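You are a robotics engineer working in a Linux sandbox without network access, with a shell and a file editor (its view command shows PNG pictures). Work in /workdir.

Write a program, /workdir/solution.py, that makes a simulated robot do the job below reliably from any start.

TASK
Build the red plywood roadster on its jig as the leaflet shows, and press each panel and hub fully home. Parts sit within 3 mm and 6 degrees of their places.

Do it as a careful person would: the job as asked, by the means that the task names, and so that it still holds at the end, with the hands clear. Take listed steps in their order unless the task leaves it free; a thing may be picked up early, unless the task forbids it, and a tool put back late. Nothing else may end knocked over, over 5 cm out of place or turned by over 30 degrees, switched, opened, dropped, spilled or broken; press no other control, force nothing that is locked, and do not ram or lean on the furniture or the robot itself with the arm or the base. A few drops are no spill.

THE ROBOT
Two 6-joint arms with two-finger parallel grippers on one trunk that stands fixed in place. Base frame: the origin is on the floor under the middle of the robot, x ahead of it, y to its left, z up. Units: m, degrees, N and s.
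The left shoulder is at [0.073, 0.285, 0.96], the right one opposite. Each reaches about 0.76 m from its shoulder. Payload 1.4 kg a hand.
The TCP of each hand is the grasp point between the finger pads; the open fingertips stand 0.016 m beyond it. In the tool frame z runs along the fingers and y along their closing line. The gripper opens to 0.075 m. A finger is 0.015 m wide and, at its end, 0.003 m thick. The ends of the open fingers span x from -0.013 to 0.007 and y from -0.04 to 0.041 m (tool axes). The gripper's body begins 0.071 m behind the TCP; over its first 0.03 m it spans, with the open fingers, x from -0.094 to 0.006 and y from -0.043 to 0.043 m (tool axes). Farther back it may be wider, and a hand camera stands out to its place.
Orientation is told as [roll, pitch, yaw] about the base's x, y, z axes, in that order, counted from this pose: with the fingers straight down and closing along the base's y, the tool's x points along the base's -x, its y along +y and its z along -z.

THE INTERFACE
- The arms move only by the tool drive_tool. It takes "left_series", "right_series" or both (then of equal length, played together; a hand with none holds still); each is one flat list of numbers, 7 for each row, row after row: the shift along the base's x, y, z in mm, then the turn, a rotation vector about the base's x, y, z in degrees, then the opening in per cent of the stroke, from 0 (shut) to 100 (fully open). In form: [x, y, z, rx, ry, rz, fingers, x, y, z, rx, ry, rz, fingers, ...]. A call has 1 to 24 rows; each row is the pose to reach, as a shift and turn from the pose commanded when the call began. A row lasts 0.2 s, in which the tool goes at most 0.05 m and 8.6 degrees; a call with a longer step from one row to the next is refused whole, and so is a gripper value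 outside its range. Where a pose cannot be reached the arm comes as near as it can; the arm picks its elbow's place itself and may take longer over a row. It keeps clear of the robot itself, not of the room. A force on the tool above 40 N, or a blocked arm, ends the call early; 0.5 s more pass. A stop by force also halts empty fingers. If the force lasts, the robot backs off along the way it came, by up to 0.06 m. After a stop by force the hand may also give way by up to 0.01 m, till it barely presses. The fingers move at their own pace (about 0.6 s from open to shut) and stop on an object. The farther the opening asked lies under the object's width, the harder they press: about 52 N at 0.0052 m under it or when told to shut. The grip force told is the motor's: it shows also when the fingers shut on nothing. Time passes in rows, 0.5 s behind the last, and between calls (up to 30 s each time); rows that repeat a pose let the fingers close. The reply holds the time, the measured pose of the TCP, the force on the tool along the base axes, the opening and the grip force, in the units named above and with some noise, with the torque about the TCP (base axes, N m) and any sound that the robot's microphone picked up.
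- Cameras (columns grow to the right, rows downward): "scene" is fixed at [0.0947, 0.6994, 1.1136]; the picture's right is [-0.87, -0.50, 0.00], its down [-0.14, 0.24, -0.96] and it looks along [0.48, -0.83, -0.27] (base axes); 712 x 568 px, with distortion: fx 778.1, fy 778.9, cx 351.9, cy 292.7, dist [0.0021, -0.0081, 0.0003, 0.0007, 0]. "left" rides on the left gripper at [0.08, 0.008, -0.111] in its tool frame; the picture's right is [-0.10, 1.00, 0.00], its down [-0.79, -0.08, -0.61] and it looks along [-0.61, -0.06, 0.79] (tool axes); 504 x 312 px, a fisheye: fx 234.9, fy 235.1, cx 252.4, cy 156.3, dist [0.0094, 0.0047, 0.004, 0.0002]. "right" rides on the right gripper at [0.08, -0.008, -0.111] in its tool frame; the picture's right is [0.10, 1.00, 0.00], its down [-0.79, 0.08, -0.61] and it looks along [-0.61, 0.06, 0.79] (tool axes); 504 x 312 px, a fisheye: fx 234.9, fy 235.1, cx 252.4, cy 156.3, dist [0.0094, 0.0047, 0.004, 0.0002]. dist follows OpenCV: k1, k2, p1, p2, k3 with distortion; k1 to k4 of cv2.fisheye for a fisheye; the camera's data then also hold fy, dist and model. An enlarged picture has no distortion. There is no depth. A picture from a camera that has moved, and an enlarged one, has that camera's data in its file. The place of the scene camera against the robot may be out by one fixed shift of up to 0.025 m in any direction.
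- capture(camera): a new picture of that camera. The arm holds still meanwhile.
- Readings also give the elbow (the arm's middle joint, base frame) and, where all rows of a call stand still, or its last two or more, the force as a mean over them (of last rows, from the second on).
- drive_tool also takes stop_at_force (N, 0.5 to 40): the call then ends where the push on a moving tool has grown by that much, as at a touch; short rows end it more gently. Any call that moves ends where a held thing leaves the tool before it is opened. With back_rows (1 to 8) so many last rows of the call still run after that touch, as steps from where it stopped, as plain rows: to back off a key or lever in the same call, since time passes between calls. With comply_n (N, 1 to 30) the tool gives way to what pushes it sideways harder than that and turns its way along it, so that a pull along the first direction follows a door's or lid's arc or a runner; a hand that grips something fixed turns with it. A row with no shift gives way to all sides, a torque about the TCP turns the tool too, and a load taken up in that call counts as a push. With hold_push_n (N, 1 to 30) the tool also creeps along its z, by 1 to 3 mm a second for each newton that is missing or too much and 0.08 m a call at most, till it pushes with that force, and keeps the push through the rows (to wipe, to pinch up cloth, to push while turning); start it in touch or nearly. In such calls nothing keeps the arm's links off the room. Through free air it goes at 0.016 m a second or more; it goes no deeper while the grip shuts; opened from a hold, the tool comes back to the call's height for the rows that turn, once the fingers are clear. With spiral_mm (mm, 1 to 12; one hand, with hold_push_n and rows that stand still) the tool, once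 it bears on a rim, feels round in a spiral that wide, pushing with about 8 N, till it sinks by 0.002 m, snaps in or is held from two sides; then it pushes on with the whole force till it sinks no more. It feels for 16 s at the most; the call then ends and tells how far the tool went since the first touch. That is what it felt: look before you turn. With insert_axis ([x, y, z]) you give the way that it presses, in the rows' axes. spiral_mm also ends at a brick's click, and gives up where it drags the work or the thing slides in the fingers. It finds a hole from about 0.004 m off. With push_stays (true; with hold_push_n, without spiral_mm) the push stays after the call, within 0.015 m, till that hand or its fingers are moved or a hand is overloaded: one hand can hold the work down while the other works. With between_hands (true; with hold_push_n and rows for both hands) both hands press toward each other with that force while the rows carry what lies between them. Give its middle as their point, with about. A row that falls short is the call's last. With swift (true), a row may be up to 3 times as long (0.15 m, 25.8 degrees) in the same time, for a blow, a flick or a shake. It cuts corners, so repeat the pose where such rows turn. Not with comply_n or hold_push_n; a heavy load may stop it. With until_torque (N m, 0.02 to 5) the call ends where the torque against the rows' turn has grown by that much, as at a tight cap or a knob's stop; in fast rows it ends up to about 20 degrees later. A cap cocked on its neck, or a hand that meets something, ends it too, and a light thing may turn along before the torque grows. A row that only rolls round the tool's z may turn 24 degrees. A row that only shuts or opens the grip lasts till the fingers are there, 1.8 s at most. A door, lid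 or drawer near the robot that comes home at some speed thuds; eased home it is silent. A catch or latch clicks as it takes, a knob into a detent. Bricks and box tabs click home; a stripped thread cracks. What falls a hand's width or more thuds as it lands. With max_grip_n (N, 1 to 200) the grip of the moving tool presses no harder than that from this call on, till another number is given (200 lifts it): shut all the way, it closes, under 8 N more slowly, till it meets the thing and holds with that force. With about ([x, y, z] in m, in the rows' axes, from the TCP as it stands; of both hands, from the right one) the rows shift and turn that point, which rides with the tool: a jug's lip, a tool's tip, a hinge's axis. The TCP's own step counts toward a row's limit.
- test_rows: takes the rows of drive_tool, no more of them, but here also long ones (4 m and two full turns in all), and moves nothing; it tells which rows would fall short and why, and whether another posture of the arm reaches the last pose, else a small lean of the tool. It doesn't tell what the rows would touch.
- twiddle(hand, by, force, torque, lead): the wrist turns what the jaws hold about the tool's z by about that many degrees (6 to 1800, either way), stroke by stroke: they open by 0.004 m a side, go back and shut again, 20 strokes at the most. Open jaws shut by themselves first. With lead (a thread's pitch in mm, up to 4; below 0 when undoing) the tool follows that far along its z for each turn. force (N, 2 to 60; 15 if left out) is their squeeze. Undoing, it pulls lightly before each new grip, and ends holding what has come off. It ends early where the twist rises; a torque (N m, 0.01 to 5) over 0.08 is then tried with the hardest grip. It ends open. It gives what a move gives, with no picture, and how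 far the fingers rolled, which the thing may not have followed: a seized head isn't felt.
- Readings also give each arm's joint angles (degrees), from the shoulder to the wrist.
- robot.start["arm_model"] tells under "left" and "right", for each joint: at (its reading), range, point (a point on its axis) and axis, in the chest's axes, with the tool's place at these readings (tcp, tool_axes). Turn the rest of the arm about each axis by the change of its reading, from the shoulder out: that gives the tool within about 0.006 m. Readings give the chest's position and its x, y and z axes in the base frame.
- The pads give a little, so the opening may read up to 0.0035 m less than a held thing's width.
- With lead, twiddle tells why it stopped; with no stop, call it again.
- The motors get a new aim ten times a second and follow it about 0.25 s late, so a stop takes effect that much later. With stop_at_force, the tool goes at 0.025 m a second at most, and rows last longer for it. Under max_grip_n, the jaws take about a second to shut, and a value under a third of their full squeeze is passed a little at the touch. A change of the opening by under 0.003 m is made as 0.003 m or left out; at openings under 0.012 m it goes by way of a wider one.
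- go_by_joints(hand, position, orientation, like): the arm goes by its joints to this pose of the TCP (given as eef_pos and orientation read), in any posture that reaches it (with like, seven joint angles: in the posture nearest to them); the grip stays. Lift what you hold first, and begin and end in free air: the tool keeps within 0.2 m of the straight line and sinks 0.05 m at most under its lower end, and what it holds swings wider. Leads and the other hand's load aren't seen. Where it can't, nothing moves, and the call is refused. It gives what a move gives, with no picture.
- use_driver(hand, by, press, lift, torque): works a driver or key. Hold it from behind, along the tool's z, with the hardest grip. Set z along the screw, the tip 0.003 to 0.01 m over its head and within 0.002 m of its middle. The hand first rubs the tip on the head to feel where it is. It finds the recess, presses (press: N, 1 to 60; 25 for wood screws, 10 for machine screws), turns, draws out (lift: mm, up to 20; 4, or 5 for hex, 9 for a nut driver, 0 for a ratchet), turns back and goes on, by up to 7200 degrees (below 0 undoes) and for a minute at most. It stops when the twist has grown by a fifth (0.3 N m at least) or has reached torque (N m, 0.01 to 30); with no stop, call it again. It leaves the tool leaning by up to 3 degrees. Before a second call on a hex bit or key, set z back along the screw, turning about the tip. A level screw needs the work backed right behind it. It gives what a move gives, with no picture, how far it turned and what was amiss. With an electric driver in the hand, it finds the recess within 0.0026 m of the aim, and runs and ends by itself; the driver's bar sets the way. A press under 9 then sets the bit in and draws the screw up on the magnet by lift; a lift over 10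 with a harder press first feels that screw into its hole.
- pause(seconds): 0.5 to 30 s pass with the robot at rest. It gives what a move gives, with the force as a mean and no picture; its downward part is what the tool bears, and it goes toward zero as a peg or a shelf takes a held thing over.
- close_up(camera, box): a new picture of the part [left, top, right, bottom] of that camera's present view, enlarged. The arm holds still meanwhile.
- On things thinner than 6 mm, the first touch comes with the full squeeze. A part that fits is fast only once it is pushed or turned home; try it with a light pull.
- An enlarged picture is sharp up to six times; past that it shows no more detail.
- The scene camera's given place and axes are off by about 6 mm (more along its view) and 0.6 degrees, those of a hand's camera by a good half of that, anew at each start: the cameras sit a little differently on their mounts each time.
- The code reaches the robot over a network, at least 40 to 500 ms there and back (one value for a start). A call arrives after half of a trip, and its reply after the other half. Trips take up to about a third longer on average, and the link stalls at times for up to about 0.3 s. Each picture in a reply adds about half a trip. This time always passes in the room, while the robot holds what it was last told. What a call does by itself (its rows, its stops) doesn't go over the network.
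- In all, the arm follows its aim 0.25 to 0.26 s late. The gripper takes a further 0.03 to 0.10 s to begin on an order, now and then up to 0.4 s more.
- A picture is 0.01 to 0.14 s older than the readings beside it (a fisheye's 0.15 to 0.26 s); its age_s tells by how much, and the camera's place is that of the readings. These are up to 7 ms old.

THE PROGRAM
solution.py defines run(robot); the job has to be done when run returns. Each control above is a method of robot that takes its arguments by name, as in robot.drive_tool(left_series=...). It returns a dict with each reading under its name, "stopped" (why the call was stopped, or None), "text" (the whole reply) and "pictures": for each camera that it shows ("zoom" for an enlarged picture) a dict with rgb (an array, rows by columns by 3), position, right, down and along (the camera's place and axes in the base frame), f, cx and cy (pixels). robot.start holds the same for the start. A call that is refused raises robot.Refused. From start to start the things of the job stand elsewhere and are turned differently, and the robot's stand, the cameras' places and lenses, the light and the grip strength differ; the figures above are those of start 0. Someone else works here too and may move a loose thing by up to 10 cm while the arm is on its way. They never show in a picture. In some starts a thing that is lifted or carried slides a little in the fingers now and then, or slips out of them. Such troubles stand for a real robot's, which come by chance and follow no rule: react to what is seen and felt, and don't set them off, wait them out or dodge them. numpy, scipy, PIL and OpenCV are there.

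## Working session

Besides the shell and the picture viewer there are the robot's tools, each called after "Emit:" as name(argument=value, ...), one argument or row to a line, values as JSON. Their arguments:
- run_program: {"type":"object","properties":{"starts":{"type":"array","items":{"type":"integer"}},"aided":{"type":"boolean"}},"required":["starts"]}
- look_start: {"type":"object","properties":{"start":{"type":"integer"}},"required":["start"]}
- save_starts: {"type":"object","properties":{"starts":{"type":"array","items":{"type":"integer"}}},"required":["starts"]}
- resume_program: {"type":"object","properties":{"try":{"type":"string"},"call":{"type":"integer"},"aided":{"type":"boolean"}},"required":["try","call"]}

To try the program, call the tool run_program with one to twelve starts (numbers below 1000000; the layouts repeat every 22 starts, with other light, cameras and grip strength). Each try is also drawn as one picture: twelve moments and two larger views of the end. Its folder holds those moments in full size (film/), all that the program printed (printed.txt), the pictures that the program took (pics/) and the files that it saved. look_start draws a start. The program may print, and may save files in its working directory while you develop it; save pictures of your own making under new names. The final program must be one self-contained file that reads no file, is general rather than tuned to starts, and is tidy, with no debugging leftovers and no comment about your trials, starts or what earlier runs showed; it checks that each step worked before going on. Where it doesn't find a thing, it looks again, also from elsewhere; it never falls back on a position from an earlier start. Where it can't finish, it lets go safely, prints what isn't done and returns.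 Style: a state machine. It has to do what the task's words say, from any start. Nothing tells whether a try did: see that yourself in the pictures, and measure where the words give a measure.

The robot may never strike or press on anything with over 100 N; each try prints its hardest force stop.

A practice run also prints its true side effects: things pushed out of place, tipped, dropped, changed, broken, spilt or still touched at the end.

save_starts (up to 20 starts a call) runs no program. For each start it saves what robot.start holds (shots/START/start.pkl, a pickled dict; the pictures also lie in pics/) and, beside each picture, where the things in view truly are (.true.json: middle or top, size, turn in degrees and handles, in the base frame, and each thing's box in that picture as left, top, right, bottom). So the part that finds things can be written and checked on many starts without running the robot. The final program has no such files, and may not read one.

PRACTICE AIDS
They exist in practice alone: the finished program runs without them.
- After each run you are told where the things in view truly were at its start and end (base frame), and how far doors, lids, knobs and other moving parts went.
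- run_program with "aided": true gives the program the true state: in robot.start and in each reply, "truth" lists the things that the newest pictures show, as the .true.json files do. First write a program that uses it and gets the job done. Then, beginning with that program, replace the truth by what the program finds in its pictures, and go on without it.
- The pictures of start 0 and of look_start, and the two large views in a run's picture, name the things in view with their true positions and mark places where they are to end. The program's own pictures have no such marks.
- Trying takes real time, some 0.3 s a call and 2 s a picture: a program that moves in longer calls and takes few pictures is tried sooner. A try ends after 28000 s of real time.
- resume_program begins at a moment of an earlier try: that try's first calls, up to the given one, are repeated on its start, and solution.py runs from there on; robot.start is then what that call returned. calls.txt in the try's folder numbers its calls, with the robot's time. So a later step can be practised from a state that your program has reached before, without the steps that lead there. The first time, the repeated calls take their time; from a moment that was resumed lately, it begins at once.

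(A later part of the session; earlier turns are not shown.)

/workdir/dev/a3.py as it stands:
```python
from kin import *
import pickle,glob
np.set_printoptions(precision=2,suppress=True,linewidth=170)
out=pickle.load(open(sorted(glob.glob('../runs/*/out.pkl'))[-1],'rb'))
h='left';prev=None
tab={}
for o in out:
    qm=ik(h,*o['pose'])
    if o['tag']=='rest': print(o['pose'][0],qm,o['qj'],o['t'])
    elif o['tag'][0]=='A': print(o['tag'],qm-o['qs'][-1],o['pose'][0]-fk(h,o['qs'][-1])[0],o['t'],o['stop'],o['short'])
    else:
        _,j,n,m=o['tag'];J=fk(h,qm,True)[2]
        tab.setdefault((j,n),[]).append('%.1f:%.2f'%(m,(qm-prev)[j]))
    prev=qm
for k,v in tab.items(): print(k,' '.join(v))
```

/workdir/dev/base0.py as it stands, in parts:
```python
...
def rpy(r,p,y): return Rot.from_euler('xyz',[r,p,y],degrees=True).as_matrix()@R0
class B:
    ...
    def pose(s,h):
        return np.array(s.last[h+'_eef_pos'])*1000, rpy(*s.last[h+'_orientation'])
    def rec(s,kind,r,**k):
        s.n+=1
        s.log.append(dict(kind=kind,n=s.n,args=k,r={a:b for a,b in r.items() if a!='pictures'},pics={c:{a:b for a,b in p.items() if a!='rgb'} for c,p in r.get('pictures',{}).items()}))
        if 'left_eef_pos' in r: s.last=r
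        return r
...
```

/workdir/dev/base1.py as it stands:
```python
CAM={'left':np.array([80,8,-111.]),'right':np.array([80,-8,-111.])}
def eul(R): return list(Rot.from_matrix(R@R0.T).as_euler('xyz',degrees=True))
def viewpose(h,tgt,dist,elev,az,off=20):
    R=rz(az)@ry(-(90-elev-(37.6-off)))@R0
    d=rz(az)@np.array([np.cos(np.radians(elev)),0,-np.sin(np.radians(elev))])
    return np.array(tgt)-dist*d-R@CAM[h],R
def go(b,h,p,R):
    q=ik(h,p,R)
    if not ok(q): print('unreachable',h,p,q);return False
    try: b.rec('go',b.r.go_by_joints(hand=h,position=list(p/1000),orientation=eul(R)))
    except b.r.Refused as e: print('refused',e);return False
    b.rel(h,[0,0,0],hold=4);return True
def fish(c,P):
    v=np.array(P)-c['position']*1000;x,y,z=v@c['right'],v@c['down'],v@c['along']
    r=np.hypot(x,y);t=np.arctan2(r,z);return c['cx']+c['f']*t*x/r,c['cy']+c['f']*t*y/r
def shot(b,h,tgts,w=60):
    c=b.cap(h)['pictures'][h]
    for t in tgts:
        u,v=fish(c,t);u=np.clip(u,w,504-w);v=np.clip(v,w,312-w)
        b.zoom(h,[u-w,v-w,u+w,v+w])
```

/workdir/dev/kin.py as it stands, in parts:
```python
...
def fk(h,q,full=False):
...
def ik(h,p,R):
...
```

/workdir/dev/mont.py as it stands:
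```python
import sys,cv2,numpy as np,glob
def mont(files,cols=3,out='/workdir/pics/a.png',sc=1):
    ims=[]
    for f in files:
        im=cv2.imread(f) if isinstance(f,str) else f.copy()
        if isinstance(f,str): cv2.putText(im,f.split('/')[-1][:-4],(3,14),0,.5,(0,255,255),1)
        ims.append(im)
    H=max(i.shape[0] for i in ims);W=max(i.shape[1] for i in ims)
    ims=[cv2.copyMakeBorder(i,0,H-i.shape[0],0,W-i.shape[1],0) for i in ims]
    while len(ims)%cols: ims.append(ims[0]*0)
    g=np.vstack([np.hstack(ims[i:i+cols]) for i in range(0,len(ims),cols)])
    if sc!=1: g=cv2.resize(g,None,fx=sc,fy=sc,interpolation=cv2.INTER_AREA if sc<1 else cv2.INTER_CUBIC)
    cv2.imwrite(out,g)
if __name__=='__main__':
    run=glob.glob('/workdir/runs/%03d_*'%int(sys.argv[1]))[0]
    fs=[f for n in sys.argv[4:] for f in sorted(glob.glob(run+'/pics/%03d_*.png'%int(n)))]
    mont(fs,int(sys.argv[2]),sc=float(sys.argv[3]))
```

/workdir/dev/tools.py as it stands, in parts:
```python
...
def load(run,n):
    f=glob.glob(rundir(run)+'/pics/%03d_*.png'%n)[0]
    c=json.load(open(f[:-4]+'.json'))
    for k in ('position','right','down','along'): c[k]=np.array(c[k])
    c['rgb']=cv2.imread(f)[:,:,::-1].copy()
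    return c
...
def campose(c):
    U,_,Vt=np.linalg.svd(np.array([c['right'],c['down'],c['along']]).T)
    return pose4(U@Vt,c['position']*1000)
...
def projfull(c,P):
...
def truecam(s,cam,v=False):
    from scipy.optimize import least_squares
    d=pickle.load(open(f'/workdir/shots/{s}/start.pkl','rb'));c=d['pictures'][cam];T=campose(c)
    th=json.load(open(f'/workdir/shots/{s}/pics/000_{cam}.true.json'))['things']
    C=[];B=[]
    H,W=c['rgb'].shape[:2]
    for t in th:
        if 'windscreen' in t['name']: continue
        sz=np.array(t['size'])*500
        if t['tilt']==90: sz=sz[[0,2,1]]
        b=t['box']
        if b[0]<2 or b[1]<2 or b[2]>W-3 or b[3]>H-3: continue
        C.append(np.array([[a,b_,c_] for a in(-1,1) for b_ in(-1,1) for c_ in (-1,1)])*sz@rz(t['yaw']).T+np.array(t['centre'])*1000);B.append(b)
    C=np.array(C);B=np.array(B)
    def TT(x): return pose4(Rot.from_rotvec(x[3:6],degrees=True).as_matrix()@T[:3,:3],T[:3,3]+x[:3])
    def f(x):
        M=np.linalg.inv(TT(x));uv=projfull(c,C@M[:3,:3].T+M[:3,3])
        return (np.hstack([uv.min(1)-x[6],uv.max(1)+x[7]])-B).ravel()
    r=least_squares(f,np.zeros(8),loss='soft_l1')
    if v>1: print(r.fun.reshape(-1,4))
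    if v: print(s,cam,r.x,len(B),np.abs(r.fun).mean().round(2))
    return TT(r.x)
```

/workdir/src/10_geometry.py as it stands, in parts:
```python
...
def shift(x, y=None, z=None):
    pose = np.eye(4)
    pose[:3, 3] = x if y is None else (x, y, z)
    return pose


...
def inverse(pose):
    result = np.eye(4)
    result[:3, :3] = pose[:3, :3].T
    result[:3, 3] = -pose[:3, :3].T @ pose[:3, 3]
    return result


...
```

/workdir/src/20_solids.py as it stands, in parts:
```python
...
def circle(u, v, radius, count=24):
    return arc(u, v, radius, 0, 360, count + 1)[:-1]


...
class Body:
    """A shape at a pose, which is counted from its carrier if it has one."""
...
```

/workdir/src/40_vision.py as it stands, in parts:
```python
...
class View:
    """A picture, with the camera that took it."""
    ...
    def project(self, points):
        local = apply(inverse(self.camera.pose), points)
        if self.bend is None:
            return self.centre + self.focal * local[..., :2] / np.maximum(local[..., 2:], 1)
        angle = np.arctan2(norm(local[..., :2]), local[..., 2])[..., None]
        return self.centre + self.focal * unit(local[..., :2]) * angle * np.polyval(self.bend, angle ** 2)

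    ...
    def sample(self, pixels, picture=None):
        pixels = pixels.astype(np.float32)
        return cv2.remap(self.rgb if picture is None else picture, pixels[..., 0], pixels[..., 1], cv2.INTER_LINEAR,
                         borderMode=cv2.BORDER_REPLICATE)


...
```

```bash
cd /workdir/dev; python3 a3.py | cut -c1-170 | tail -48; python3 - <<'EOF'
from kin import *
import pickle
np.set_printoptions(precision=3,suppress=True,linewidth=170)
out=pickle.load(open('/workdir/runs/006_start0/out.pkl','rb'))
E=[];T=[]
for o in out:
    qm=ik('left',*o['pose']);J=fk('left',qm,True)[2].copy();J[:3]/=1000
    E.append(o['qs'][-1]-qm);T.append(J.T@np.r_[o['F'],o['T']])
E=np.array(E);T=np.array(T)
for j in range(6):
    A=np.c_[E[:,j],np.ones(len(E))];c=np.linalg.lstsq(A,T[:,j],rcond=None)[0]
    print(j,c,'res',(T[:,j]-A@c).std().round(3),'std e',E[:,j].std().round(2),'std T',T[:,j].std().round(3))
print(out[0]['F'],out[1]['F'],out[2]['F'],out[3]['F'])
L=pickle.load(open('/workdir/runs/009_start15/log.pkl','rb'))
for l in L[8:14]: print(l['kind'],l['r']['text'][:1500],'\n')
EOF
```

```text
[466.5  81.  872.5] [ 29.88  34.03  85.22  39.64 101.49  28.42] [ 29.9  34.1  85.2  39.7 101.5  28.4] 3.6
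[466.5  81.  872.5] [ 29.88  34.03  85.22  39.64 101.49  28.42] [ 29.9  34.1  85.2  39.7 101.5  28.4] 4.5
[466.4  80.9 872.4] [ 29.9   34.03  85.24  39.62 101.5   28.44] [ 29.9  34.1  85.2  39.7 101.5  28.4] 5.4
[466.4  80.9 872.4] [ 29.88  34.11  85.11  39.77 101.44  28.44] [ 29.9  34.1  85.2  39.7 101.5  28.4] 6.2
[466.4  80.9 872.3] [ 29.88  34.11  85.12  39.75 101.44  28.44] [ 29.9  34.1  85.2  39.7 101.5  28.4] 7.1
[466.4  80.9 872.3] [ 29.88  34.11  85.12  39.75 101.44  28.44] [ 29.9  34.1  85.2  39.7 101.5  28.4] 8.0
A1 [-0.    0.28  0.4   0.14  0.   -0.02] [-2.65  1.61 -4.52] 13.4 None False
A1 [-0.08 -0.1  -0.18 -0.31  0.07  0.29] [ 2.52 -0.7   1.98] 18.9 None False
A1 [-0.05  0.76  0.11  0.29  0.21 -0.19] [-2.05  2.55 -6.69] 24.3 None False
A1 [-0.    0.04  0.31  0.33  0.07 -0.28] [-2.55  1.91 -2.31] 29.8 None False
A1 [-0.1   0.3   0.27 -0.36  0.19  0.04] [ 0.26  1.38 -3.26] 35.2 None False
A1 [-0.05  0.31  0.66  0.07  0.29  0.15] [-3.08  3.19 -5.81] 40.8 None False
A1 [ 0.06  0.08  0.34 -0.03  0.12  0.11] [-1.72  0.73 -2.25] 46.3 None False
A1 [ 0.09  0.73  0.32 -0.06  0.26 -0.2 ] [-2.25  1.54 -7.18] 51.7 None False
A1 [ 0.16 -0.06  0.44  0.03 -0.15  0.32] [-2.87 -0.6  -1.79] 57.2 None False
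A1 [-0.09  1.01  0.18 -0.08  0.29  0.16] [-1.17  2.32 -8.55] 62.6 None False
A2 [0.03 0.4  0.38 0.11 0.17 0.07] [-2.56  1.72 -5.24] 67.9 None False
A2 [ 0.12  0.33 -0.01  0.14  0.04  0.04] [-1.32 -0.3  -2.62] 73.2 None False
A2 [ 0.02  0.17  0.5  -0.12  0.02  0.01] [-2.25  1.16 -3.74] 78.4 None False
A2 [ 0.16  0.07  0.26  0.07 -0.01  0.11] [-2.22 -0.27 -1.98] 83.7 None False
A2 [ 0.02  0.18  0.29 -0.24  0.15  0.09] [-0.62  0.59 -2.59] 89.0 None False
A2 [-0.08  0.12  0.23  0.1   0.06  0.04] [-1.23  1.6  -2.2 ] 94.2 None False
A2 [ 0.02  0.44  0.29  0.08 -0.01 -0.01] [-2.48  1.16 -4.82] 99.5 None False
A2 [ 0.05  0.36  0.36 -0.07  0.    0.05] [-2.12  0.79 -4.52] 104.8 None False
A2 [-0.03 -0.05  0.46  0.05 -0.03  0.06] [-2.24  1.36 -2.02] 110.0 None False
A2 [0.18 0.29 0.19 0.12 0.05 0.18] [-2.33 -0.28 -3.28] 115.2 None False
A3 [ 0.14  0.35  0.31 -0.72  0.38 -0.19] [ 0.6  -0.24 -3.57] 120.7 None False
A3 [-0.03  0.7   0.65  0.09 -0.05 -0.22] [-4.15  2.74 -9.  ] 126.1 None False
A3 [ 0.08  0.05  0.39 -0.19 -0.2  -0.12] [-1.79 -0.28 -2.29] 131.6 None False
A3 [-0.11  0.39  0.06 -0.41 -0.13  0.37] [ 0.89 -0.26 -3.  ] 137.1 None False
A3 [ 0.26 -0.51  0.67 -0.34  0.44 -0.34] [-1.59  0.27  0.9 ] 142.5 None False
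A3 [0.1  0.5  0.36 0.12 0.34 0.01] [-2.68  1.71 -5.8 ] 148.0 None False
A3 [-0.07  0.89  0.02  0.61  0.09  0.38] [-3.07  2.48 -7.51] 153.4 None False
A3 [ 0.18 -0.68  0.35 -0.1   0.26 -0.25] [-0.67 -0.22  3.56] 158.9 None False
A3 [-0.03  0.33  0.32 -0.4   0.19  0.31] [-0.1   0.72 -3.74] 164.4 None False
A3 [-0.04 -0.18  0.37 -0.35 -0.24 -0.3 ] [-0.42  0.01 -0.29] 169.8 None False
(0, 1) 0.8:-0.00 -0.8:0.06 1.0:-0.03 -1.0:0.03 1.2:0.08 -1.2:0.01 1.4:-0.01 -1.4:-0.05 1.6:0.01 -1.6:0.02 2.0:-0.09 -2.0:-0.04
(0, 2) 0.8:0.01 -0.8:-0.04 1.0:0.08 -1.0:0.06 1.2:0.06 -1.2:-0.01 1.4:0.08 -1.4:0.00 1.6:0.07 -1.6:0.03 2.0:0.22 -2.0:-0.12
(1, 1) 0.8:0.00 -0.8:0.00 1.0:-0.01 -1.0:-0.04 1.2:-0.01 -1.2:-0.01 1.4:0.00 -1.4:-0.01 1.6:-0.01 -1.6:0.03 2.0:0.46 -2.0:0.07
(1, 2) 0.8:-0.02 -0.8:0.02 1.0:-0.02 -1.0:0.01 1.2:0.30 -1.2:0.00 1.4:0.24 -1.4:0.02 1.6:0.93 -1.6:-0.01 2.0:1.49 -2.0:-0.81
(2, 1) 0.8:-0.03 -0.8:-0.04 1.0:0.05 -1.0:-0.01 1.2:0.03 -1.2:-0.03 1.4:-0.05 -1.4:-0.04 1.6:0.48 -1.6:0.05 2.0:0.17 -2.0:-0.21
(2, 2) 0.8:-0.06 -0.8:0.08 1.0:-0.11 -1.0:0.11 1.2:0.55 -1.2:-0.11 1.4:0.50 -1.4:-0.19 1.6:0.32 -1.6:-0.05 2.0:0.98 -2.0:-0.88
(3, 1) 0.8:-0.01 -0.8:0.00 1.0:0.01 -1.0:0.00 1.2:-0.02 -1.2:0.01 1.4:0.12 -1.4:-0.15 1.6:0.14 -1.6:0.01 2.0:0.71 -2.0:-0.48
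(3, 2) 0.8:0.00 -0.8:0.05 1.0:0.14 -1.0:-0.17 1.2:0.34 -1.2:-0.29 1.4:0.20 -1.4:-0.54 1.6:0.67 -1.6:-0.59 2.0:1.25 -2.0:-1.08
(4, 1) 0.8:0.04 -0.8:-0.05 1.0:-0.01 -1.0:0.01 1.2:-0.02 -1.2:0.02 1.4:0.14 -1.4:-0.02 1.6:0.11 -1.6:-0.11 2.0:0.17 -2.0:-0.08
(4, 2) 0.8:0.01 -0.8:-0.01 1.0:0.09 -1.0:-0.10 1.2:0.24 -1.2:-0.00 1.4:0.22 -1.4:-0.22 1.6:0.21 -1.6:-0.12 2.0:0.59 -2.0:-0.68
(5, 1) 0.8:-0.02 -0.8:0.04 1.0:0.03 -1.0:-0.02 1.2:-0.04 -1.2:-0.04 1.4:0.12 -1.4:-0.05 1.6:0.20 -1.6:-0.07 2.0:0.39 -2.0:-0.22
(5, 2) 0.8:0.05 -0.8:0.02 1.0:0.05 -1.0:-0.02 1.2:0.22 -1.2:-0.03 1.4:0.31 -1.4:-0.09 1.6:0.54 -1.6:-0.44 2.0:0.81 -2.0:-0.61
0 [-0.235 -0.029] res 0.225 std e 0.08 std T 0.225
1 [-0.315 -0.016] res 0.289 std e 0.24 std T 0.298
2 [-0.929 -0.065] res 0.379 std e 0.21 std T 0.428
3 [ 0.025 -0.019] res 0.276 std e 0.38 std T 0.277
4 [-0.014  0.011] res 0.084 std e 0.2 std T 0.084
5 [-0.071 -0.007] res 0.039 std e 0.2 std T 0.041
[0.4, -0.4, 1.4] [0.9, 0.0, 1.2] [0.3, 0.4, 0.6] [0.1, -1.0, 1.4]
zoom 4.07 times; it has an f, cx and cy of its own 

drive time: 8.2
left_eef_pos: [0.1991, 0.4717, 0.9913]
left_orientation: [0.3, 1.1, 0.7]
left_force: [2.5, 1.7, 1.2]
left_mean force: [2.1, 1.57, 1.45]
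left_torque: [0.01, 0.06, 0.03]
left_grip_width: 0.0
left_grasp_force: 42.6
left_joint angles: [-42.5, -4.0, 0.0, 106.0, 78.5, 91.0, -41.9]
left_elbow: [0.061, 0.3011, 1.223]
right_eef_pos: [0.2595, -0.4687, 0.9942]
right_orientation: [-0.2, 0.4, -0.5]
right_force: [1.0, -0.2, 1.8]
right_mean force: [1.36, -0.13, 1.65]
right_torque: [0.02, 0.06, -0.06]
right_grip_width: 0.0749
right_grasp_force: 0.0
right_joint angles: [-34.5, 5.5, 0.0, 95.7, 79.0, 90.4, -34.1]
right_elbow: [0.097, -0.3259, 1.2229]
left joints allow a turn about the tool's z of: [70.0, -170.0]
chest position: [-0.0001, 0.0001, 0.9599]
chest axes: [[1.0, 0.0, 0.0], [0.0, 1.0, 0.0], [0.0, 0.0, 1.0]] 

go time: 9.8
left_eef_pos: [0.459, 0.0755, 0.8912]
left_orientation: [0.0, -9.6, -32.8]
left_force: [-6.9, 3.7, -1.3]
left_torque: [0.03, 0.0, -0.05]
left_grip_width: 0.0
left_grasp_force: 42.6
left_joint angles: [29.4, 45.7, 0.0, 60.0, 64.6, 89.4, -3.3]
left_elbow: [0.242, 0.1969, 1.1439]
right_eef_pos: [0.2593, -0.4688, 0.9941]
right_orientation: [-0.2, 0.4, -0.5]
right_force: [1.5, 0.5, 0.8]
right_torque: [-0.01, 0.08, -0.04]
right_grip_width: 0.0749
right_grasp_force: 0.1
right_joint angles: [-34.6, 5.5, 0.0, 95.7, 79.0, 90.4, -34.1]
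right_elbow: [0.097, -0.3259, 1.2229]
chest position: [-0.0001, 0.0001, 0.9599]
chest axes: [[1.0, -0.0002, 0.0], [0.0002, 1.0, 0.0], [0.0, 0.0, 1.0]] 

drive time: 11.5
left_eef_pos: [0.4613, 0.0785, 0.8914]
left_orientation: [-0.2, -9.7, -31.2]
left_force: [-6.8, 3.1, -1.1]
left_mean force: [-6.03, 3.37, -1.3]
left_torque: [0.02, 0.07, -0.04]
left_grip_width: 0.0
left_grasp_force: 42.3
left_joint angles: [28.9, 45.7, 0.0, 59.9, 64.6, 89.4, -2.3]
left_elbow: [0.243, 0.1991, 1.1438]
right_eef_pos: [0.2593, -0.4687, 0.994]
right_orientation: [-0.2, 0.4, -0.5]
right_force: [1.4, 0.4, 1.4]
right_mean force: [1.39, -0.17, 1.52]
right_torque: [0.0, 0.04, -0.08]
right_grip_width: 0.0749
right_grasp_force: 0.1
right_joint angles: [-34.6, 5.5, 0.0, 95.7, 79.0, 90.4, -34.1]
right_elbow: [0.097, -0.3259, 1.2229]
left joints allow a turn about the tool's z of: [120.0, -120.0]
chest position: [-0.0001, 0.0001, 0.9599]
chest axes: [[1.0, 0.0, 0.0], [0.0, 1.0, 0.0], [0.0, 0.0, 1.0]] 

cap taken 

zoom 2.73 times; it has an f, cx and cy of its own 
```

```bash
cd /workdir/dev; cat > e7.py <<'EOF'
def run(robot):
    b=B(robot);h='left';out=[];S={}
    def jump(p,R):
        r=robot.go_by_joints(hand=h,position=list(p/1000),orientation=eul(R));b.rec('go',r);S['p'],S['R']=p,R
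        seq([ik(h,p,R)]*4,'rest')
    def seq(qs,tag,**k):
        rows=[]
        for q1 in qs:
            p1,R1=fk(h,q1)
            rows.append(list(p1-S['p'])+list(Rot.from_matrix(R1@S['R'].T).as_rotvec(degrees=True))+[0])
        r=b.rows(h,rows,**k);S['p'],S['R']=p1,R1
        out.append(dict(tag=tag,qs=np.array(qs),pose=b.pose(h),qj=np.delete(r[h+'_joint angles'],2),t=r['time'],F=r.get(h+'_mean force',r[h+'_force']),T=r[h+'_torque'],stop=r['stopped'],text=r['text']))
        return r
    p,R=np.array([500,300,900.]),rpy(0,-25,0);q=ik(h,p,R);jump(p,R)
    for j,st,n in ((0,.1,12),(1,.2,22),(2,.2,20),(3,.2,20),(4,.2,14),(5,.3,9)):
        for k in list(range(1,n))+list(range(n,-n,-1))+list(range(-n,1,2)):
            e=np.zeros(6);e[j]=k*st;seq([q+e],('S',j))
    for tilt,xy in ((0,[450,470]),(35,[480,470])):
        R=rpy(0,-tilt,20);p=np.array(xy+[860.]);jump(p,R)
        seq([ik(h,p-[0,0,z],R) for z in (20,40,60,75,85,85,85)],'down')
        z=85
        for i in range(40):
            z+=3;r=seq([ik(h,p-[0,0,z],R)]*3,('push',tilt))
            if r['stopped'] or abs(out[-1]['F'][2])>30 or z>175: break
        while z>85:
            z-=6;r=seq([ik(h,p-[0,0,z],R)]*3,('back',tilt))
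        seq([ik(h,p-[0,0,z],R) for z in (60,30,0)],'up')
    pickle.dump(out,open('out.pkl','wb'))
EOF
cat base0.py kin.py base1.py e7.py > ../solution.py
```

```text
(no output)
```

Emit:
run_program(
  starts=[15],
)

```text
start 15: the program ran to its end; ended at 411 s after 429 calls; force stops 0; side effects: none; picture: runs/010_start15/film.png
truly, at the start (base frame, m): black road wheel middle [0.413, -0.114, 0.775], turned -86.0 degrees; black road wheel middle [0.419, -0.204, 0.775], turned -86.0 degrees; black road wheel middle [0.455, -0.111, 0.775], turned -86.0 degrees; black road wheel middle [0.461, -0.201, 0.775], turned -86.0 degrees; red body side middle [0.593, 0.406, 0.767], turned -174.0 degrees; red body side middle [0.635, 0.41, 0.767], turned -174.0 degrees; black radiator middle [0.403, 0.316, 0.775], turned -89.0 degrees; red tailboard middle [0.405, 0.216, 0.775], turned -89.0 degrees; pale cross wall middle [0.441, 0.317, 0.775], turned -89.0 degrees; pale cross wall middle [0.443, 0.217, 0.775], turned -89.0 degrees; big windscreen middle [0.487, 0.268, 0.791], turned -89.0 degrees; striped engine cover middle [0.56, -0.03, 0.757], turned -118.0 degrees; red rear deck middle [0.556, -0.149, 0.757], turned -58.0 degrees; pale hub middle [0.368, -0.073, 0.76], turned 94.0 degrees; pale hub middle [0.372, -0.133, 0.76], turned 94.0 degrees; pale hub middle [0.377, -0.192, 0.76], turned 94.0 degrees
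truly, at the end (base frame, m): black road wheel middle [0.413, -0.114, 0.775], turned -86.0 degrees; black road wheel middle [0.419, -0.204, 0.775], turned -86.0 degrees; black road wheel middle [0.455, -0.111, 0.775], turned -86.0 degrees; black road wheel middle [0.461, -0.201, 0.775], turned -86.0 degrees; red body side middle [0.593, 0.406, 0.767], turned -174.0 degrees; red body side middle [0.635, 0.41, 0.767], turned -174.0 degrees; black radiator middle [0.403, 0.316, 0.775], turned -89.0 degrees; red tailboard middle [0.405, 0.216, 0.775], turned -89.0 degrees; pale cross wall middle [0.441, 0.317, 0.775], turned -89.0 degrees; pale cross wall middle [0.443, 0.217, 0.775], turned -89.0 degrees; big windscreen middle [0.487, 0.268, 0.791], turned -89.0 degrees; striped engine cover middle [0.56, -0.03, 0.757], turned -118.0 degrees; red rear deck middle [0.556, -0.149, 0.757], turned -58.0 degrees; pale hub middle [0.368, -0.073, 0.76], turned 94.0 degrees; pale hub middle [0.372, -0.133, 0.76], turned 94.0 degrees; pale hub middle [0.377, -0.192, 0.76], turned 94.0 degrees
```

```bash
cd /workdir/dev; cat > a7.py <<'EOF'
from kin import *
import pickle,glob
np.set_printoptions(precision=2,suppress=True,linewidth=190)
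out=pickle.load(open(sorted(glob.glob('../runs/*/out.pkl'))[-1],'rb'))
h='left'
import cv2
ims=[]
q0=out[0]['qs'][-1]
for j in range(6):
    o=[x for x in out if x['tag']==('S',j)]
    c=np.array([x['qs'][-1][j]-q0[j] for x in o]);m=np.array([ik(h,*x['pose'])[j]-q0[j] for x in o])
    tau=np.array([((fk(h,ik(h,*x['pose']),True)[2]*np.array([1e-3]*3+[1]*3)[:,None]).T@np.r_[x['F'],x['T']])[j] for x in o])
    im=np.full((330,520,3),255,'u1');s=150/max(abs(c).max(),abs(m).max())
    cv2.line(im,(0,165),(520,165),(200,200,200))
    for a,col in((c*s,(255,0,0)),(m*s,(0,0,255)),(-tau*150/abs(tau).max(),(0,160,0))):
        pts=np.c_[np.linspace(10,510,len(a)),165-a].astype(int);cv2.polylines(im,[pts],False,col)
        for p in pts: cv2.circle(im,tuple(map(int,p)),2,col,-1)
    cv2.putText(im,'J%d max %.1f deg tau %.2f'%(j+1,150/s,abs(tau).max()),(5,320),0,.5,(0,0,0));ims.append(im)
cv2.imwrite('../pics/a.png',np.vstack([np.hstack(ims[:3]),np.hstack(ims[3:])]))
for x in out:
    if x['tag'][0] in('push','back'):
        qm=ik(h,*x['pose']);tau=(fk(h,qm,True)[2]*np.array([1e-3]*3+[1]*3)[:,None]).T@np.r_[x['F'],x['T']]
        print(x['tag'][0],fk(h,x['qs'][-1])[0][2].round(),x['pose'][0],'lag',x['qs'][-1]-qm,'F',np.array(x['F']).round(1),'tau',tau,x['stop'] or '')
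EOF
python3 a7.py | awk 'NR%2==0'
```

```text
push 769.0 [454.9 473.9 784.5] lag [ 0.27  1.55  1.06 -1.21 -0.04 -0.63] F [0.2 0.6 2. ] tau [-0.25 -0.86 -0.51  0.    0.06  0.04] 
push 763.0 [455.2 474.1 778.3] lag [ 0.28  1.62  0.91 -1.02 -0.03 -0.62] F [0.3 0.2 2. ] tau [-0.02 -0.81 -0.45  0.05  0.01 -0.  ] 
push 757.0 [455.8 474.1 772.4] lag [ 0.25  1.55  1.07 -1.12 -0.03 -0.65] F [-0.2  0.1  2. ] tau [-0.1  -0.76 -0.31  0.15  0.03  0.02] 
push 751.0 [456.  474.4 766.5] lag [ 0.27  1.44  1.3  -1.34 -0.04 -0.63] F [0.1 0.2 2.1] tau [-0.13 -0.87 -0.43  0.08  0.07  0.04] 
push 745.0 [455.2 473.6 760.2] lag [ 0.21  1.61  0.89 -1.19 -0.04 -0.59] F [-0.1  0.2  1.7] tau [-0.12 -0.64 -0.26  0.13  0.01  0.03] 
push 739.0 [455.6 474.  755.6] lag [ 0.24  1.79  0.89 -1.28 -0.03 -0.56] F [0.1 0.1 3.9] tau [-0.1  -1.5  -0.66  0.24  0.01  0.09] 
push 733.0 [455.6 474.1 755.3] lag [ 0.25  2.47  1.   -2.06 -0.03 -0.55] F [-0.7  0.   7.4] tau [-0.18 -2.85 -1.13  0.49  0.01  0.05] 
push 727.0 [455.5 474.4 754.8] lag [ 0.29  3.14  1.05 -2.79 -0.03 -0.51] F [-1.6 -0.9  9.4] tau [ 0.01 -3.45 -1.11  0.85 -0.01  0.07] 
push 721.0 [455.4 474.5 754.5] lag [ 0.3   3.87  1.04 -3.52 -0.03 -0.5 ] F [-3.  -1.1 11.7] tau [-0.11 -4.19 -1.15  1.18  0.08  0.01] 
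push 715.0 [455.6 474.5 754.2] lag [ 0.29  4.57  1.11 -4.27 -0.03 -0.51] F [-4.6 -1.6 13.7] tau [-0.21 -4.6  -0.86  1.75  0.08  0.05] 
push 709.0 [455.7 474.4 753.8] lag [ 0.28  5.2   1.26 -5.15 -0.04 -0.52] F [-6.2 -2.4 16. ] tau [-0.16 -5.19 -0.68  2.28  0.1   0.04] 
push 703.0 [455.6 474.3 753.4] lag [ 0.27  5.88  1.29 -5.97 -0.04 -0.53] F [-6.3 -2.4 18.1] tau [-0.18 -6.   -1.02  2.41  0.09  0.03] 
push 697.0 [455.6 474.6 753. ] lag [ 0.3   6.42  1.6  -7.02 -0.05 -0.5 ] F [-5.6 -2.6 20.9] tau [-0.02 -7.27 -1.74  2.38  0.04  0.07] 
push 691.0 [455.6 474.5 752.8] lag [ 0.28  7.03  1.8  -8.03 -0.06 -0.52] F [-6.  -2.4 22.7] tau [-0.13 -7.98 -2.    2.52  0.03  0.03] 
push 685.0 [455.7 474.5 752.5] lag [ 0.28  7.62  2.03 -9.05 -0.07 -0.52] F [-4.5 -1.5 24.9] tau [-0.28 -9.19 -2.95  2.26  0.13  0.07] 
back 688.0 [455.8 474.3 752.6] lag [ 0.24  7.09  2.33 -8.92 -0.08 -0.46] F [-5.  -1.9 24.4] tau [-0.17 -8.89 -2.65  2.39  0.07  0.06] 
back 700.0 [455.8 474.8 753.1] lag [ 0.3   5.42  2.76 -7.68 -0.08 -0.5 ] F [-0.8 -0.1 20.9] tau [-0.16 -8.32 -3.53  1.18  0.05  0.07] 
back 712.0 [455.8 474.5 753.8] lag [ 0.26  4.03  2.7  -6.12 -0.07 -0.44] F [ 2.2  1.2 17.2] tau [-0.16 -7.5  -3.98  0.23  0.06  0.04] 
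back 724.0 [455.9 474.5 754.6] lag [ 0.26  2.55  2.79 -4.73 -0.07 -0.44] F [ 4.4  2.4 13.6] tau [-0.24 -6.49 -4.14 -0.5   0.11  0.01] 
back 736.0 [455.9 473.9 755.2] lag [ 0.19  1.31  2.38 -2.99 -0.07 -0.51] F [5.  2.5 8.9] tau [-0.18 -4.66 -3.45 -0.82  0.08  0.01] 
back 748.0 [456.1 474.  756. ] lag [ 0.19 -0.05  2.25 -1.49 -0.07 -0.51] F [5.4 2.3 5.8] tau [ 0.   -3.51 -3.03 -1.09  0.02  0.01] 
back 760.0 [455.6 473.6 756.9] lag [ 0.17 -1.13  1.57  0.26 -0.07 -0.53] F [5.9 3.1 1.2] tau [-0.28 -1.85 -2.51 -1.54  0.12  0.03] 
back 772.0 [451.  471.6 757.8] lag [ 0.19 -2.38  1.03  0.85 -0.02 -0.51] F [ 6.   2.8 -1.9] tau [-0.12 -0.57 -1.93 -1.68  0.05  0.02] 
push 772.0 [482.8 477.3 785. ] lag [ 0.36  1.5   0.77 -1.23 -0.74  0.83] F [0.3 0.4 2.4] tau [-0.11 -1.07 -0.82 -0.31  0.11 -0.06] 
push 766.0 [483.4 477.5 779.7] lag [ 0.36  1.58  0.8  -1.24 -0.74  0.83] F [0.2 0.5 2.2] tau [-0.17 -1.01 -0.75 -0.29  0.12 -0.07] 
push 760.0 [483.9 477.5 772.2] lag [ 0.37  1.28  0.95 -1.2  -0.64  0.84] F [0.2 1.  2.5] tau [-0.39 -1.08 -0.81 -0.28  0.2  -0.1 ] 
push 754.0 [483.2 477.  766.4] lag [ 0.34  1.48  0.66 -1.1  -0.65  0.82] F [0.2 0.7 2.2] tau [-0.23 -1.   -0.75 -0.28  0.15 -0.08] 
push 748.0 [482.9 476.6 759.4] lag [ 0.31  1.33  0.8  -1.4  -0.63  0.89] F [0.1 0.2 2.3] tau [-0.03 -0.99 -0.65 -0.22  0.06 -0.08] 
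push 742.0 [483.2 476.9 756.1] lag [ 0.34  1.81  0.67 -1.55 -0.6   0.9 ] F [-1.4  0.1  4.5] tau [-0.25 -1.64 -0.63 -0.11  0.11 -0.09] 
push 736.0 [483.2 477.  755.6] lag [ 0.35  2.76  0.68 -2.5  -0.59  0.91] F [-4.4 -1.   9.3] tau [-0.3  -3.04 -0.59  0.12  0.12 -0.1 ] 
push 730.0 [483.5 476.8 755.1] lag [ 0.3   3.72  0.59 -3.28 -0.68  0.78] F [-6.3 -1.2 13.1] tau [-0.58 -4.29 -0.82  0.17  0.22 -0.06] 
push 724.0 [483.3 477.2 754.6] lag [ 0.36  4.7   0.52 -4.19 -0.64  0.84] F [-9.1 -2.7 18.2] tau [-0.48 -5.87 -0.91  0.32  0.2  -0.05] 
push 718.0 [483.3 477.3 754.1] lag [ 0.38  5.69  0.44 -5.09 -0.63  0.85] F [-12.4  -4.1  22.7] tau [-0.44 -7.09 -0.63  0.67  0.17 -0.05] 
push 712.0 [483.2 477.2 753.7] lag [ 0.37  6.73  0.28 -5.97 -0.64  0.84] F [-15.7  -5.   27.6] tau [-0.6  -8.49 -0.52  0.93  0.2  -0.09] 
back 715.0 [483.4 477.2 753.9] lag [ 0.36  6.19  0.4  -5.55 -0.64  0.83] F [-16.9  -5.6  29.5] tau [-0.6  -9.16 -0.6   0.93  0.25 -0.09] 
back 727.0 [483.5 477.1 754.6] lag [ 0.34  4.15  0.6  -3.71 -0.66  0.82] F [-11.6  -4.1  21.9] tau [-0.3  -7.01 -0.84  0.49  0.14 -0.07] 
back 739.0 [483.4 477.  755.6] lag [ 0.33  2.23  0.62 -1.82 -0.66  0.81] F [-6.9 -1.8 14.1] tau [-0.44 -4.71 -0.91  0.1   0.19 -0.12] 
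back 751.0 [483.4 476.8 756.7] lag [ 0.31  0.41  0.43  0.29 -0.67  0.79] F [-2.   0.1  5.6] tau [-0.36 -2.12 -0.81 -0.21  0.16 -0.08] 
back 763.0 [483.6 476.7 757.4] lag [ 0.32 -1.49  0.4   2.12 -0.57  0.8 ] F [ 1.6  1.1 -1.5] tau [-0.15  0.18 -0.45 -0.35  0.11 -0.08] 
back 775.0 [476.4 473.5 761.7] lag [ 0.28 -2.07  0.07  1.13 -0.64  0.75] F [ 2.   1.  -2.9] tau [-0.1   0.77 -0.16 -0.26  0.08 -0.04] 
```

View /workdir/pics/a.png

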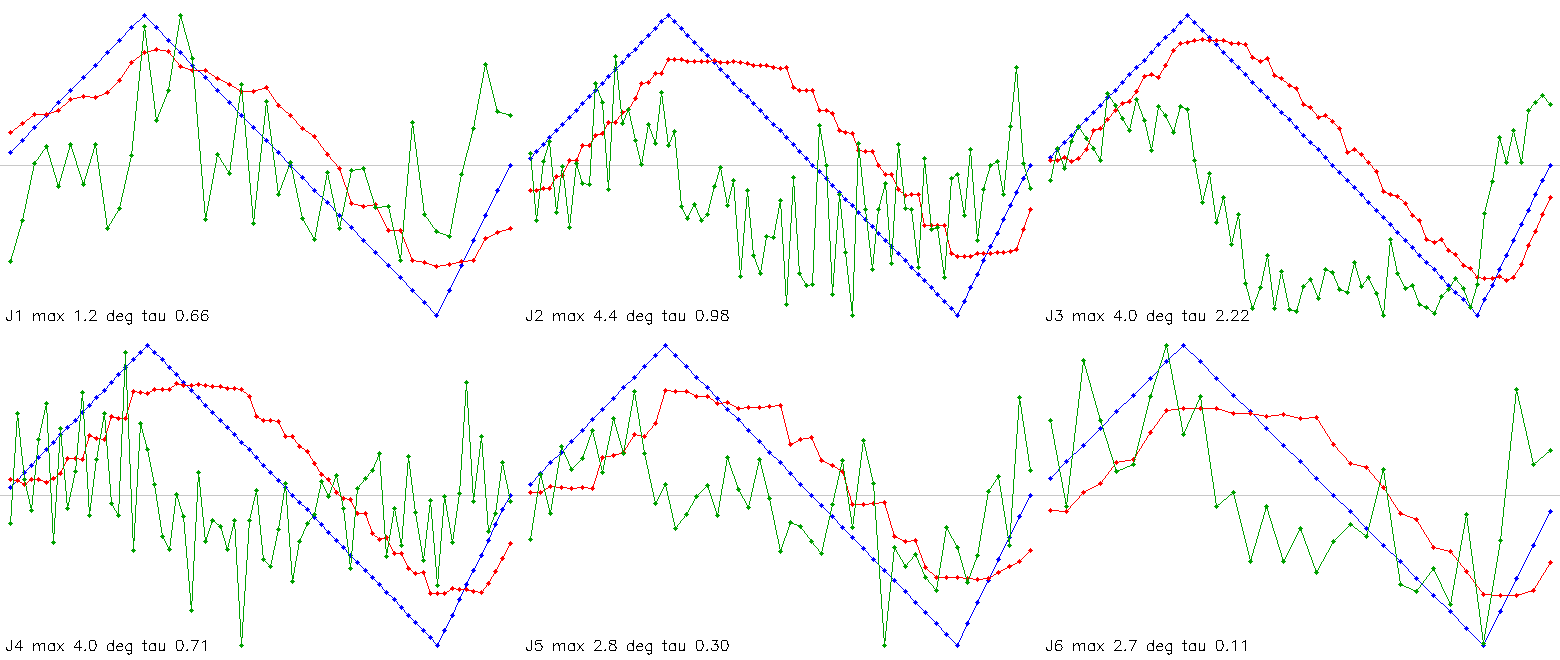

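```bash
cd /workdir
python3 - <<'EOF'
import sys;sys.path.insert(0,'dev')
from tools import *
ims=[]
for s in range(20):
    d=pickle.load(open(f'/workdir/shots/{s}/start.pkl','rb'));c=d['pictures']['scene'];T=np.linalg.inv(campose(c))
    x=np.arange(1000,300,-2.5);y=np.arange(620,-560,-2.5);Yy,Xx=np.meshgrid(y,x)
    P=np.stack([Xx,Yy,Xx*0+750],-1)@T[:3,:3].T+T[:3,3]
    uv=projfull(c,P).astype('f4');im=cv2.remap(c['rgb'][:,:,::-1],uv[...,0],uv[...,1],1)
    cv2.putText(im,'%d %s'%(s,(np.array(c['position'])*100).round().astype(int)),(3,14),0,.5,(0,255,255),1);ims.append(im)
mont(ims,4)
EOF
```

```text
(no output)
```

View /workdir/pics/a.png

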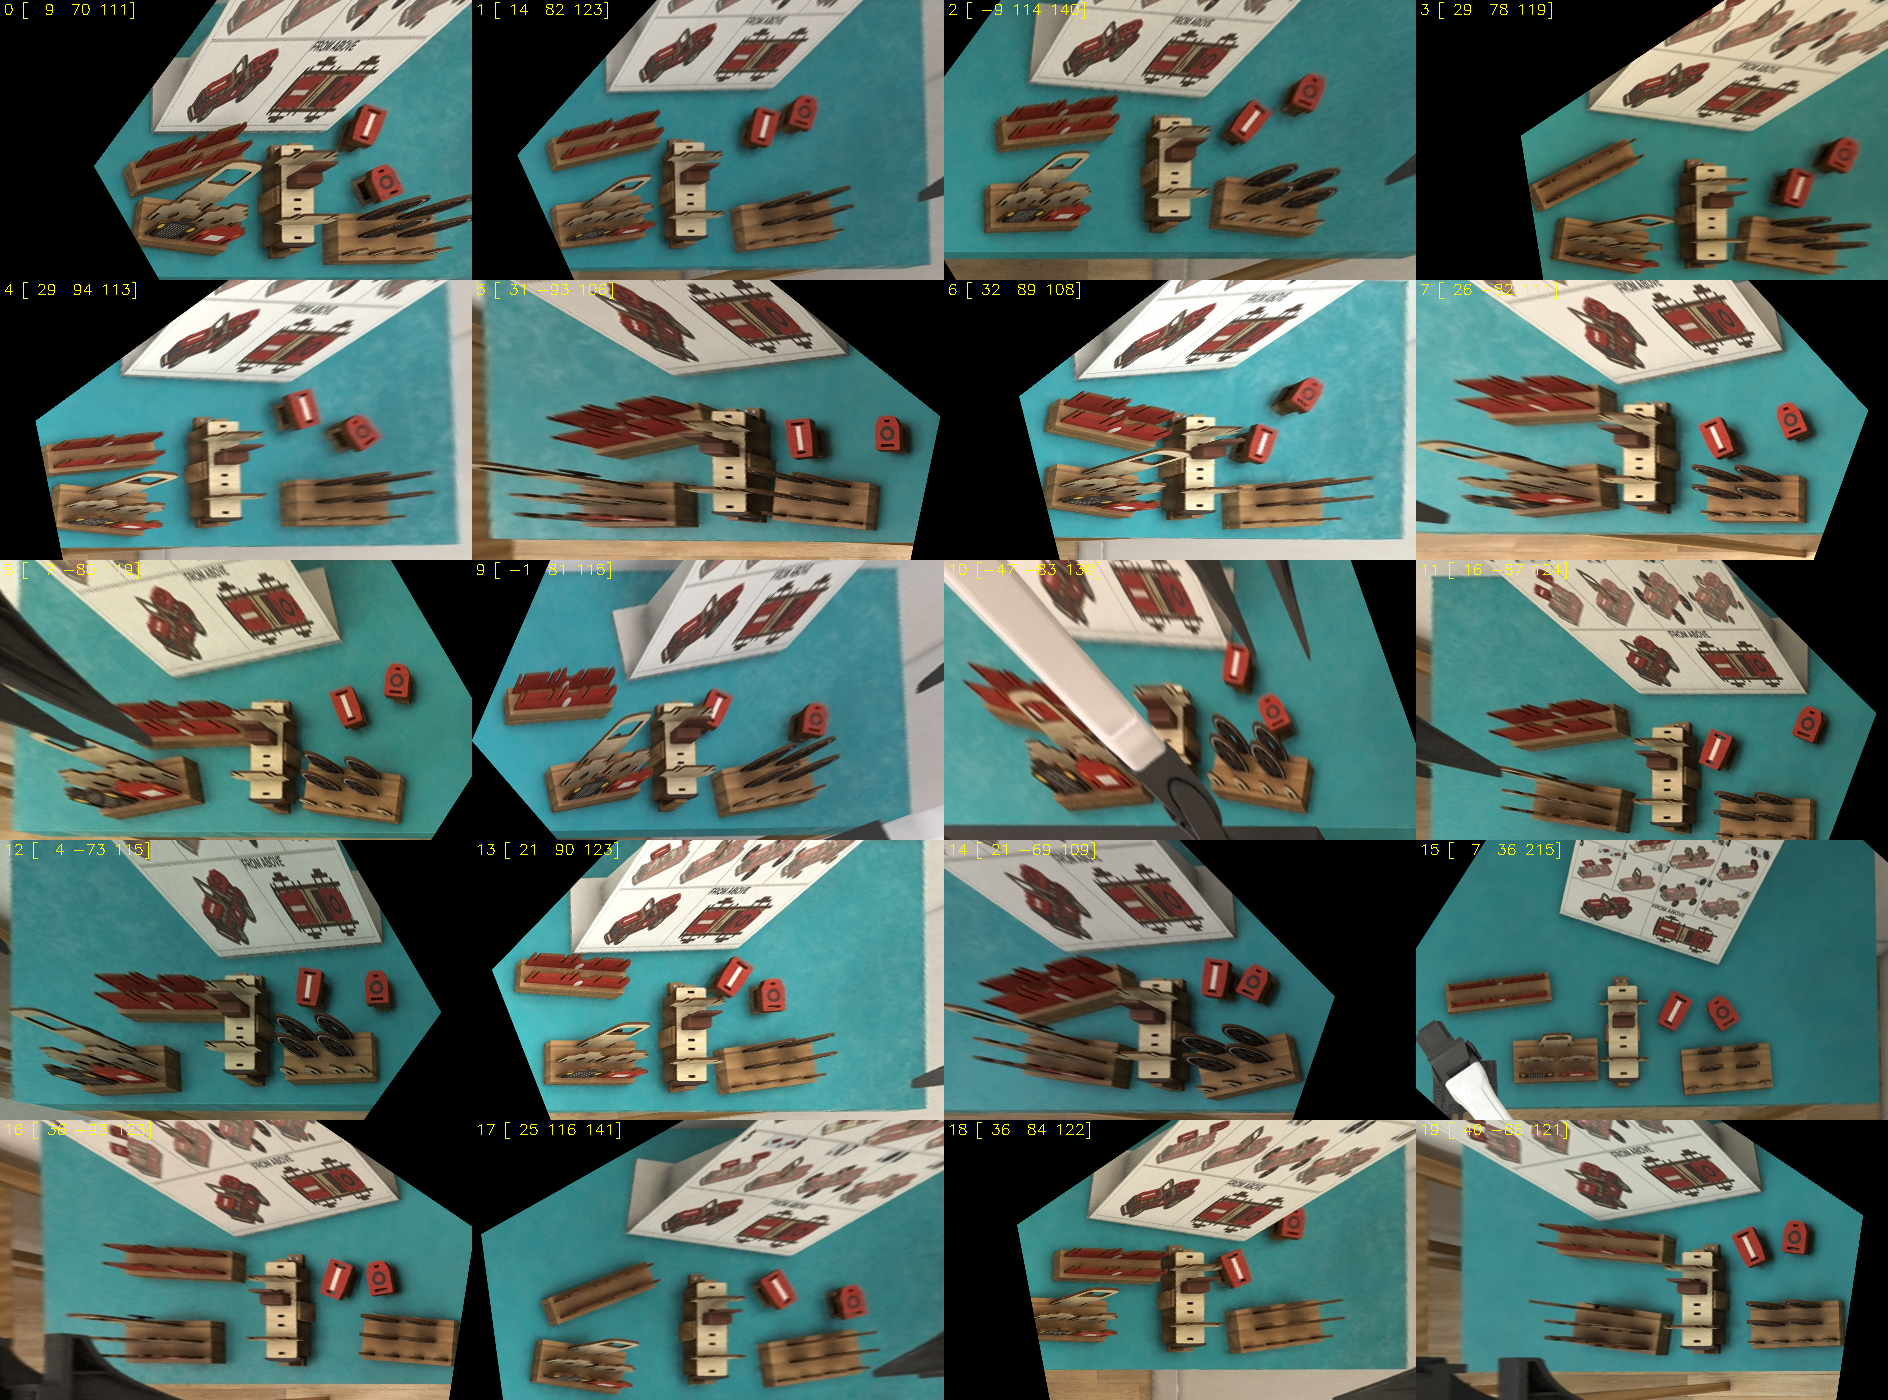

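```bash
cd /workdir/dev; cat > t4.py <<'EOF'
from pm import *
import pickle
from base0 import rpy
ims=[]
def tool(d,h): 
    T=shift(np.array(d[h+'_eef_pos'])*1000);T[:3,:3]=rpy(*d[h+'_orientation']);return T
for s,h in ((0,'left'),(0,'right'),(15,'left'),(15,'right')):
    d=pickle.load(open(f'/workdir/shots/{s}/start.pkl','rb'));c=d['pictures'][h]
    M=inverse(tool(d,h))@campose(c);print(s,h,d[h+'_grip_width'],M[:3].ravel().round(3),c['f'],c['cx'],c['cy'])
d=pickle.load(open(f'/workdir/shots/0/start.pkl','rb'));MM={h:inverse(tool(d,h))@campose(d['pictures'][h]) for h in('left','right')}
def fr(c,h,x=7):
    v=View(c,Body('c',None,MM[h]));v.rgb=c['rgb'].astype('f4')
    s=6;y=np.arange(-66,66,1/s);z=np.arange(24,-76,-1/s);Yy,Zz=np.meshgrid(y,z)
    im=v.sample(v.project(np.stack([Yy*0+x,Yy,Zz],-1)))[:,:,::-1];im=(255*(np.clip(im,0,255)/255)**.55).astype('u1').copy();o=im.copy()
    for a in range(-60,61,10): cv2.line(o,((a+66)*s,0),((a+66)*s,600),(0,255,255));cv2.putText(im,str(a),((a+66)*s,10),0,.4,(0,0,255))
    for a in range(-70,21,10): cv2.line(o,(0,(24-a)*s),(800,(24-a)*s),(0,255,255));cv2.putText(im,str(a),(0,(24-a)*s),0,.4,(0,0,255))
    return cv2.addWeighted(im,.8,o,.2,0)
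d=pickle.load(open(f'/workdir/shots/15/start.pkl','rb'))
mont([fr(load(9,32),'left'),fr(d['pictures']['left'],'left'),fr(load(7,21),'left'),fr(load(9,48),'right')],2)
EOF
python3 t4.py
```

```text
0 left 0.0749 [  -0.1    -0.79   -0.61   80.4     0.99   -0.08   -0.06    8.14    0.     -0.61    0.79 -110.51] 234.9 252.4 156.3
0 right 0.0749 [   0.1    -0.79   -0.61   80.47    0.99    0.08    0.06   -8.07    0.     -0.61    0.79 -111.14] 234.9 252.4 156.3
15 left 0.0749 [  -0.1    -0.79   -0.61   80.03    0.99   -0.08   -0.06    8.09    0.     -0.61    0.79 -110.42] 234.9 252.4 156.3
15 right 0.0749 [   0.1    -0.79   -0.61   80.38    0.99    0.08    0.06   -7.44    0.     -0.61    0.79 -111.22] 234.9 252.4 156.3
```

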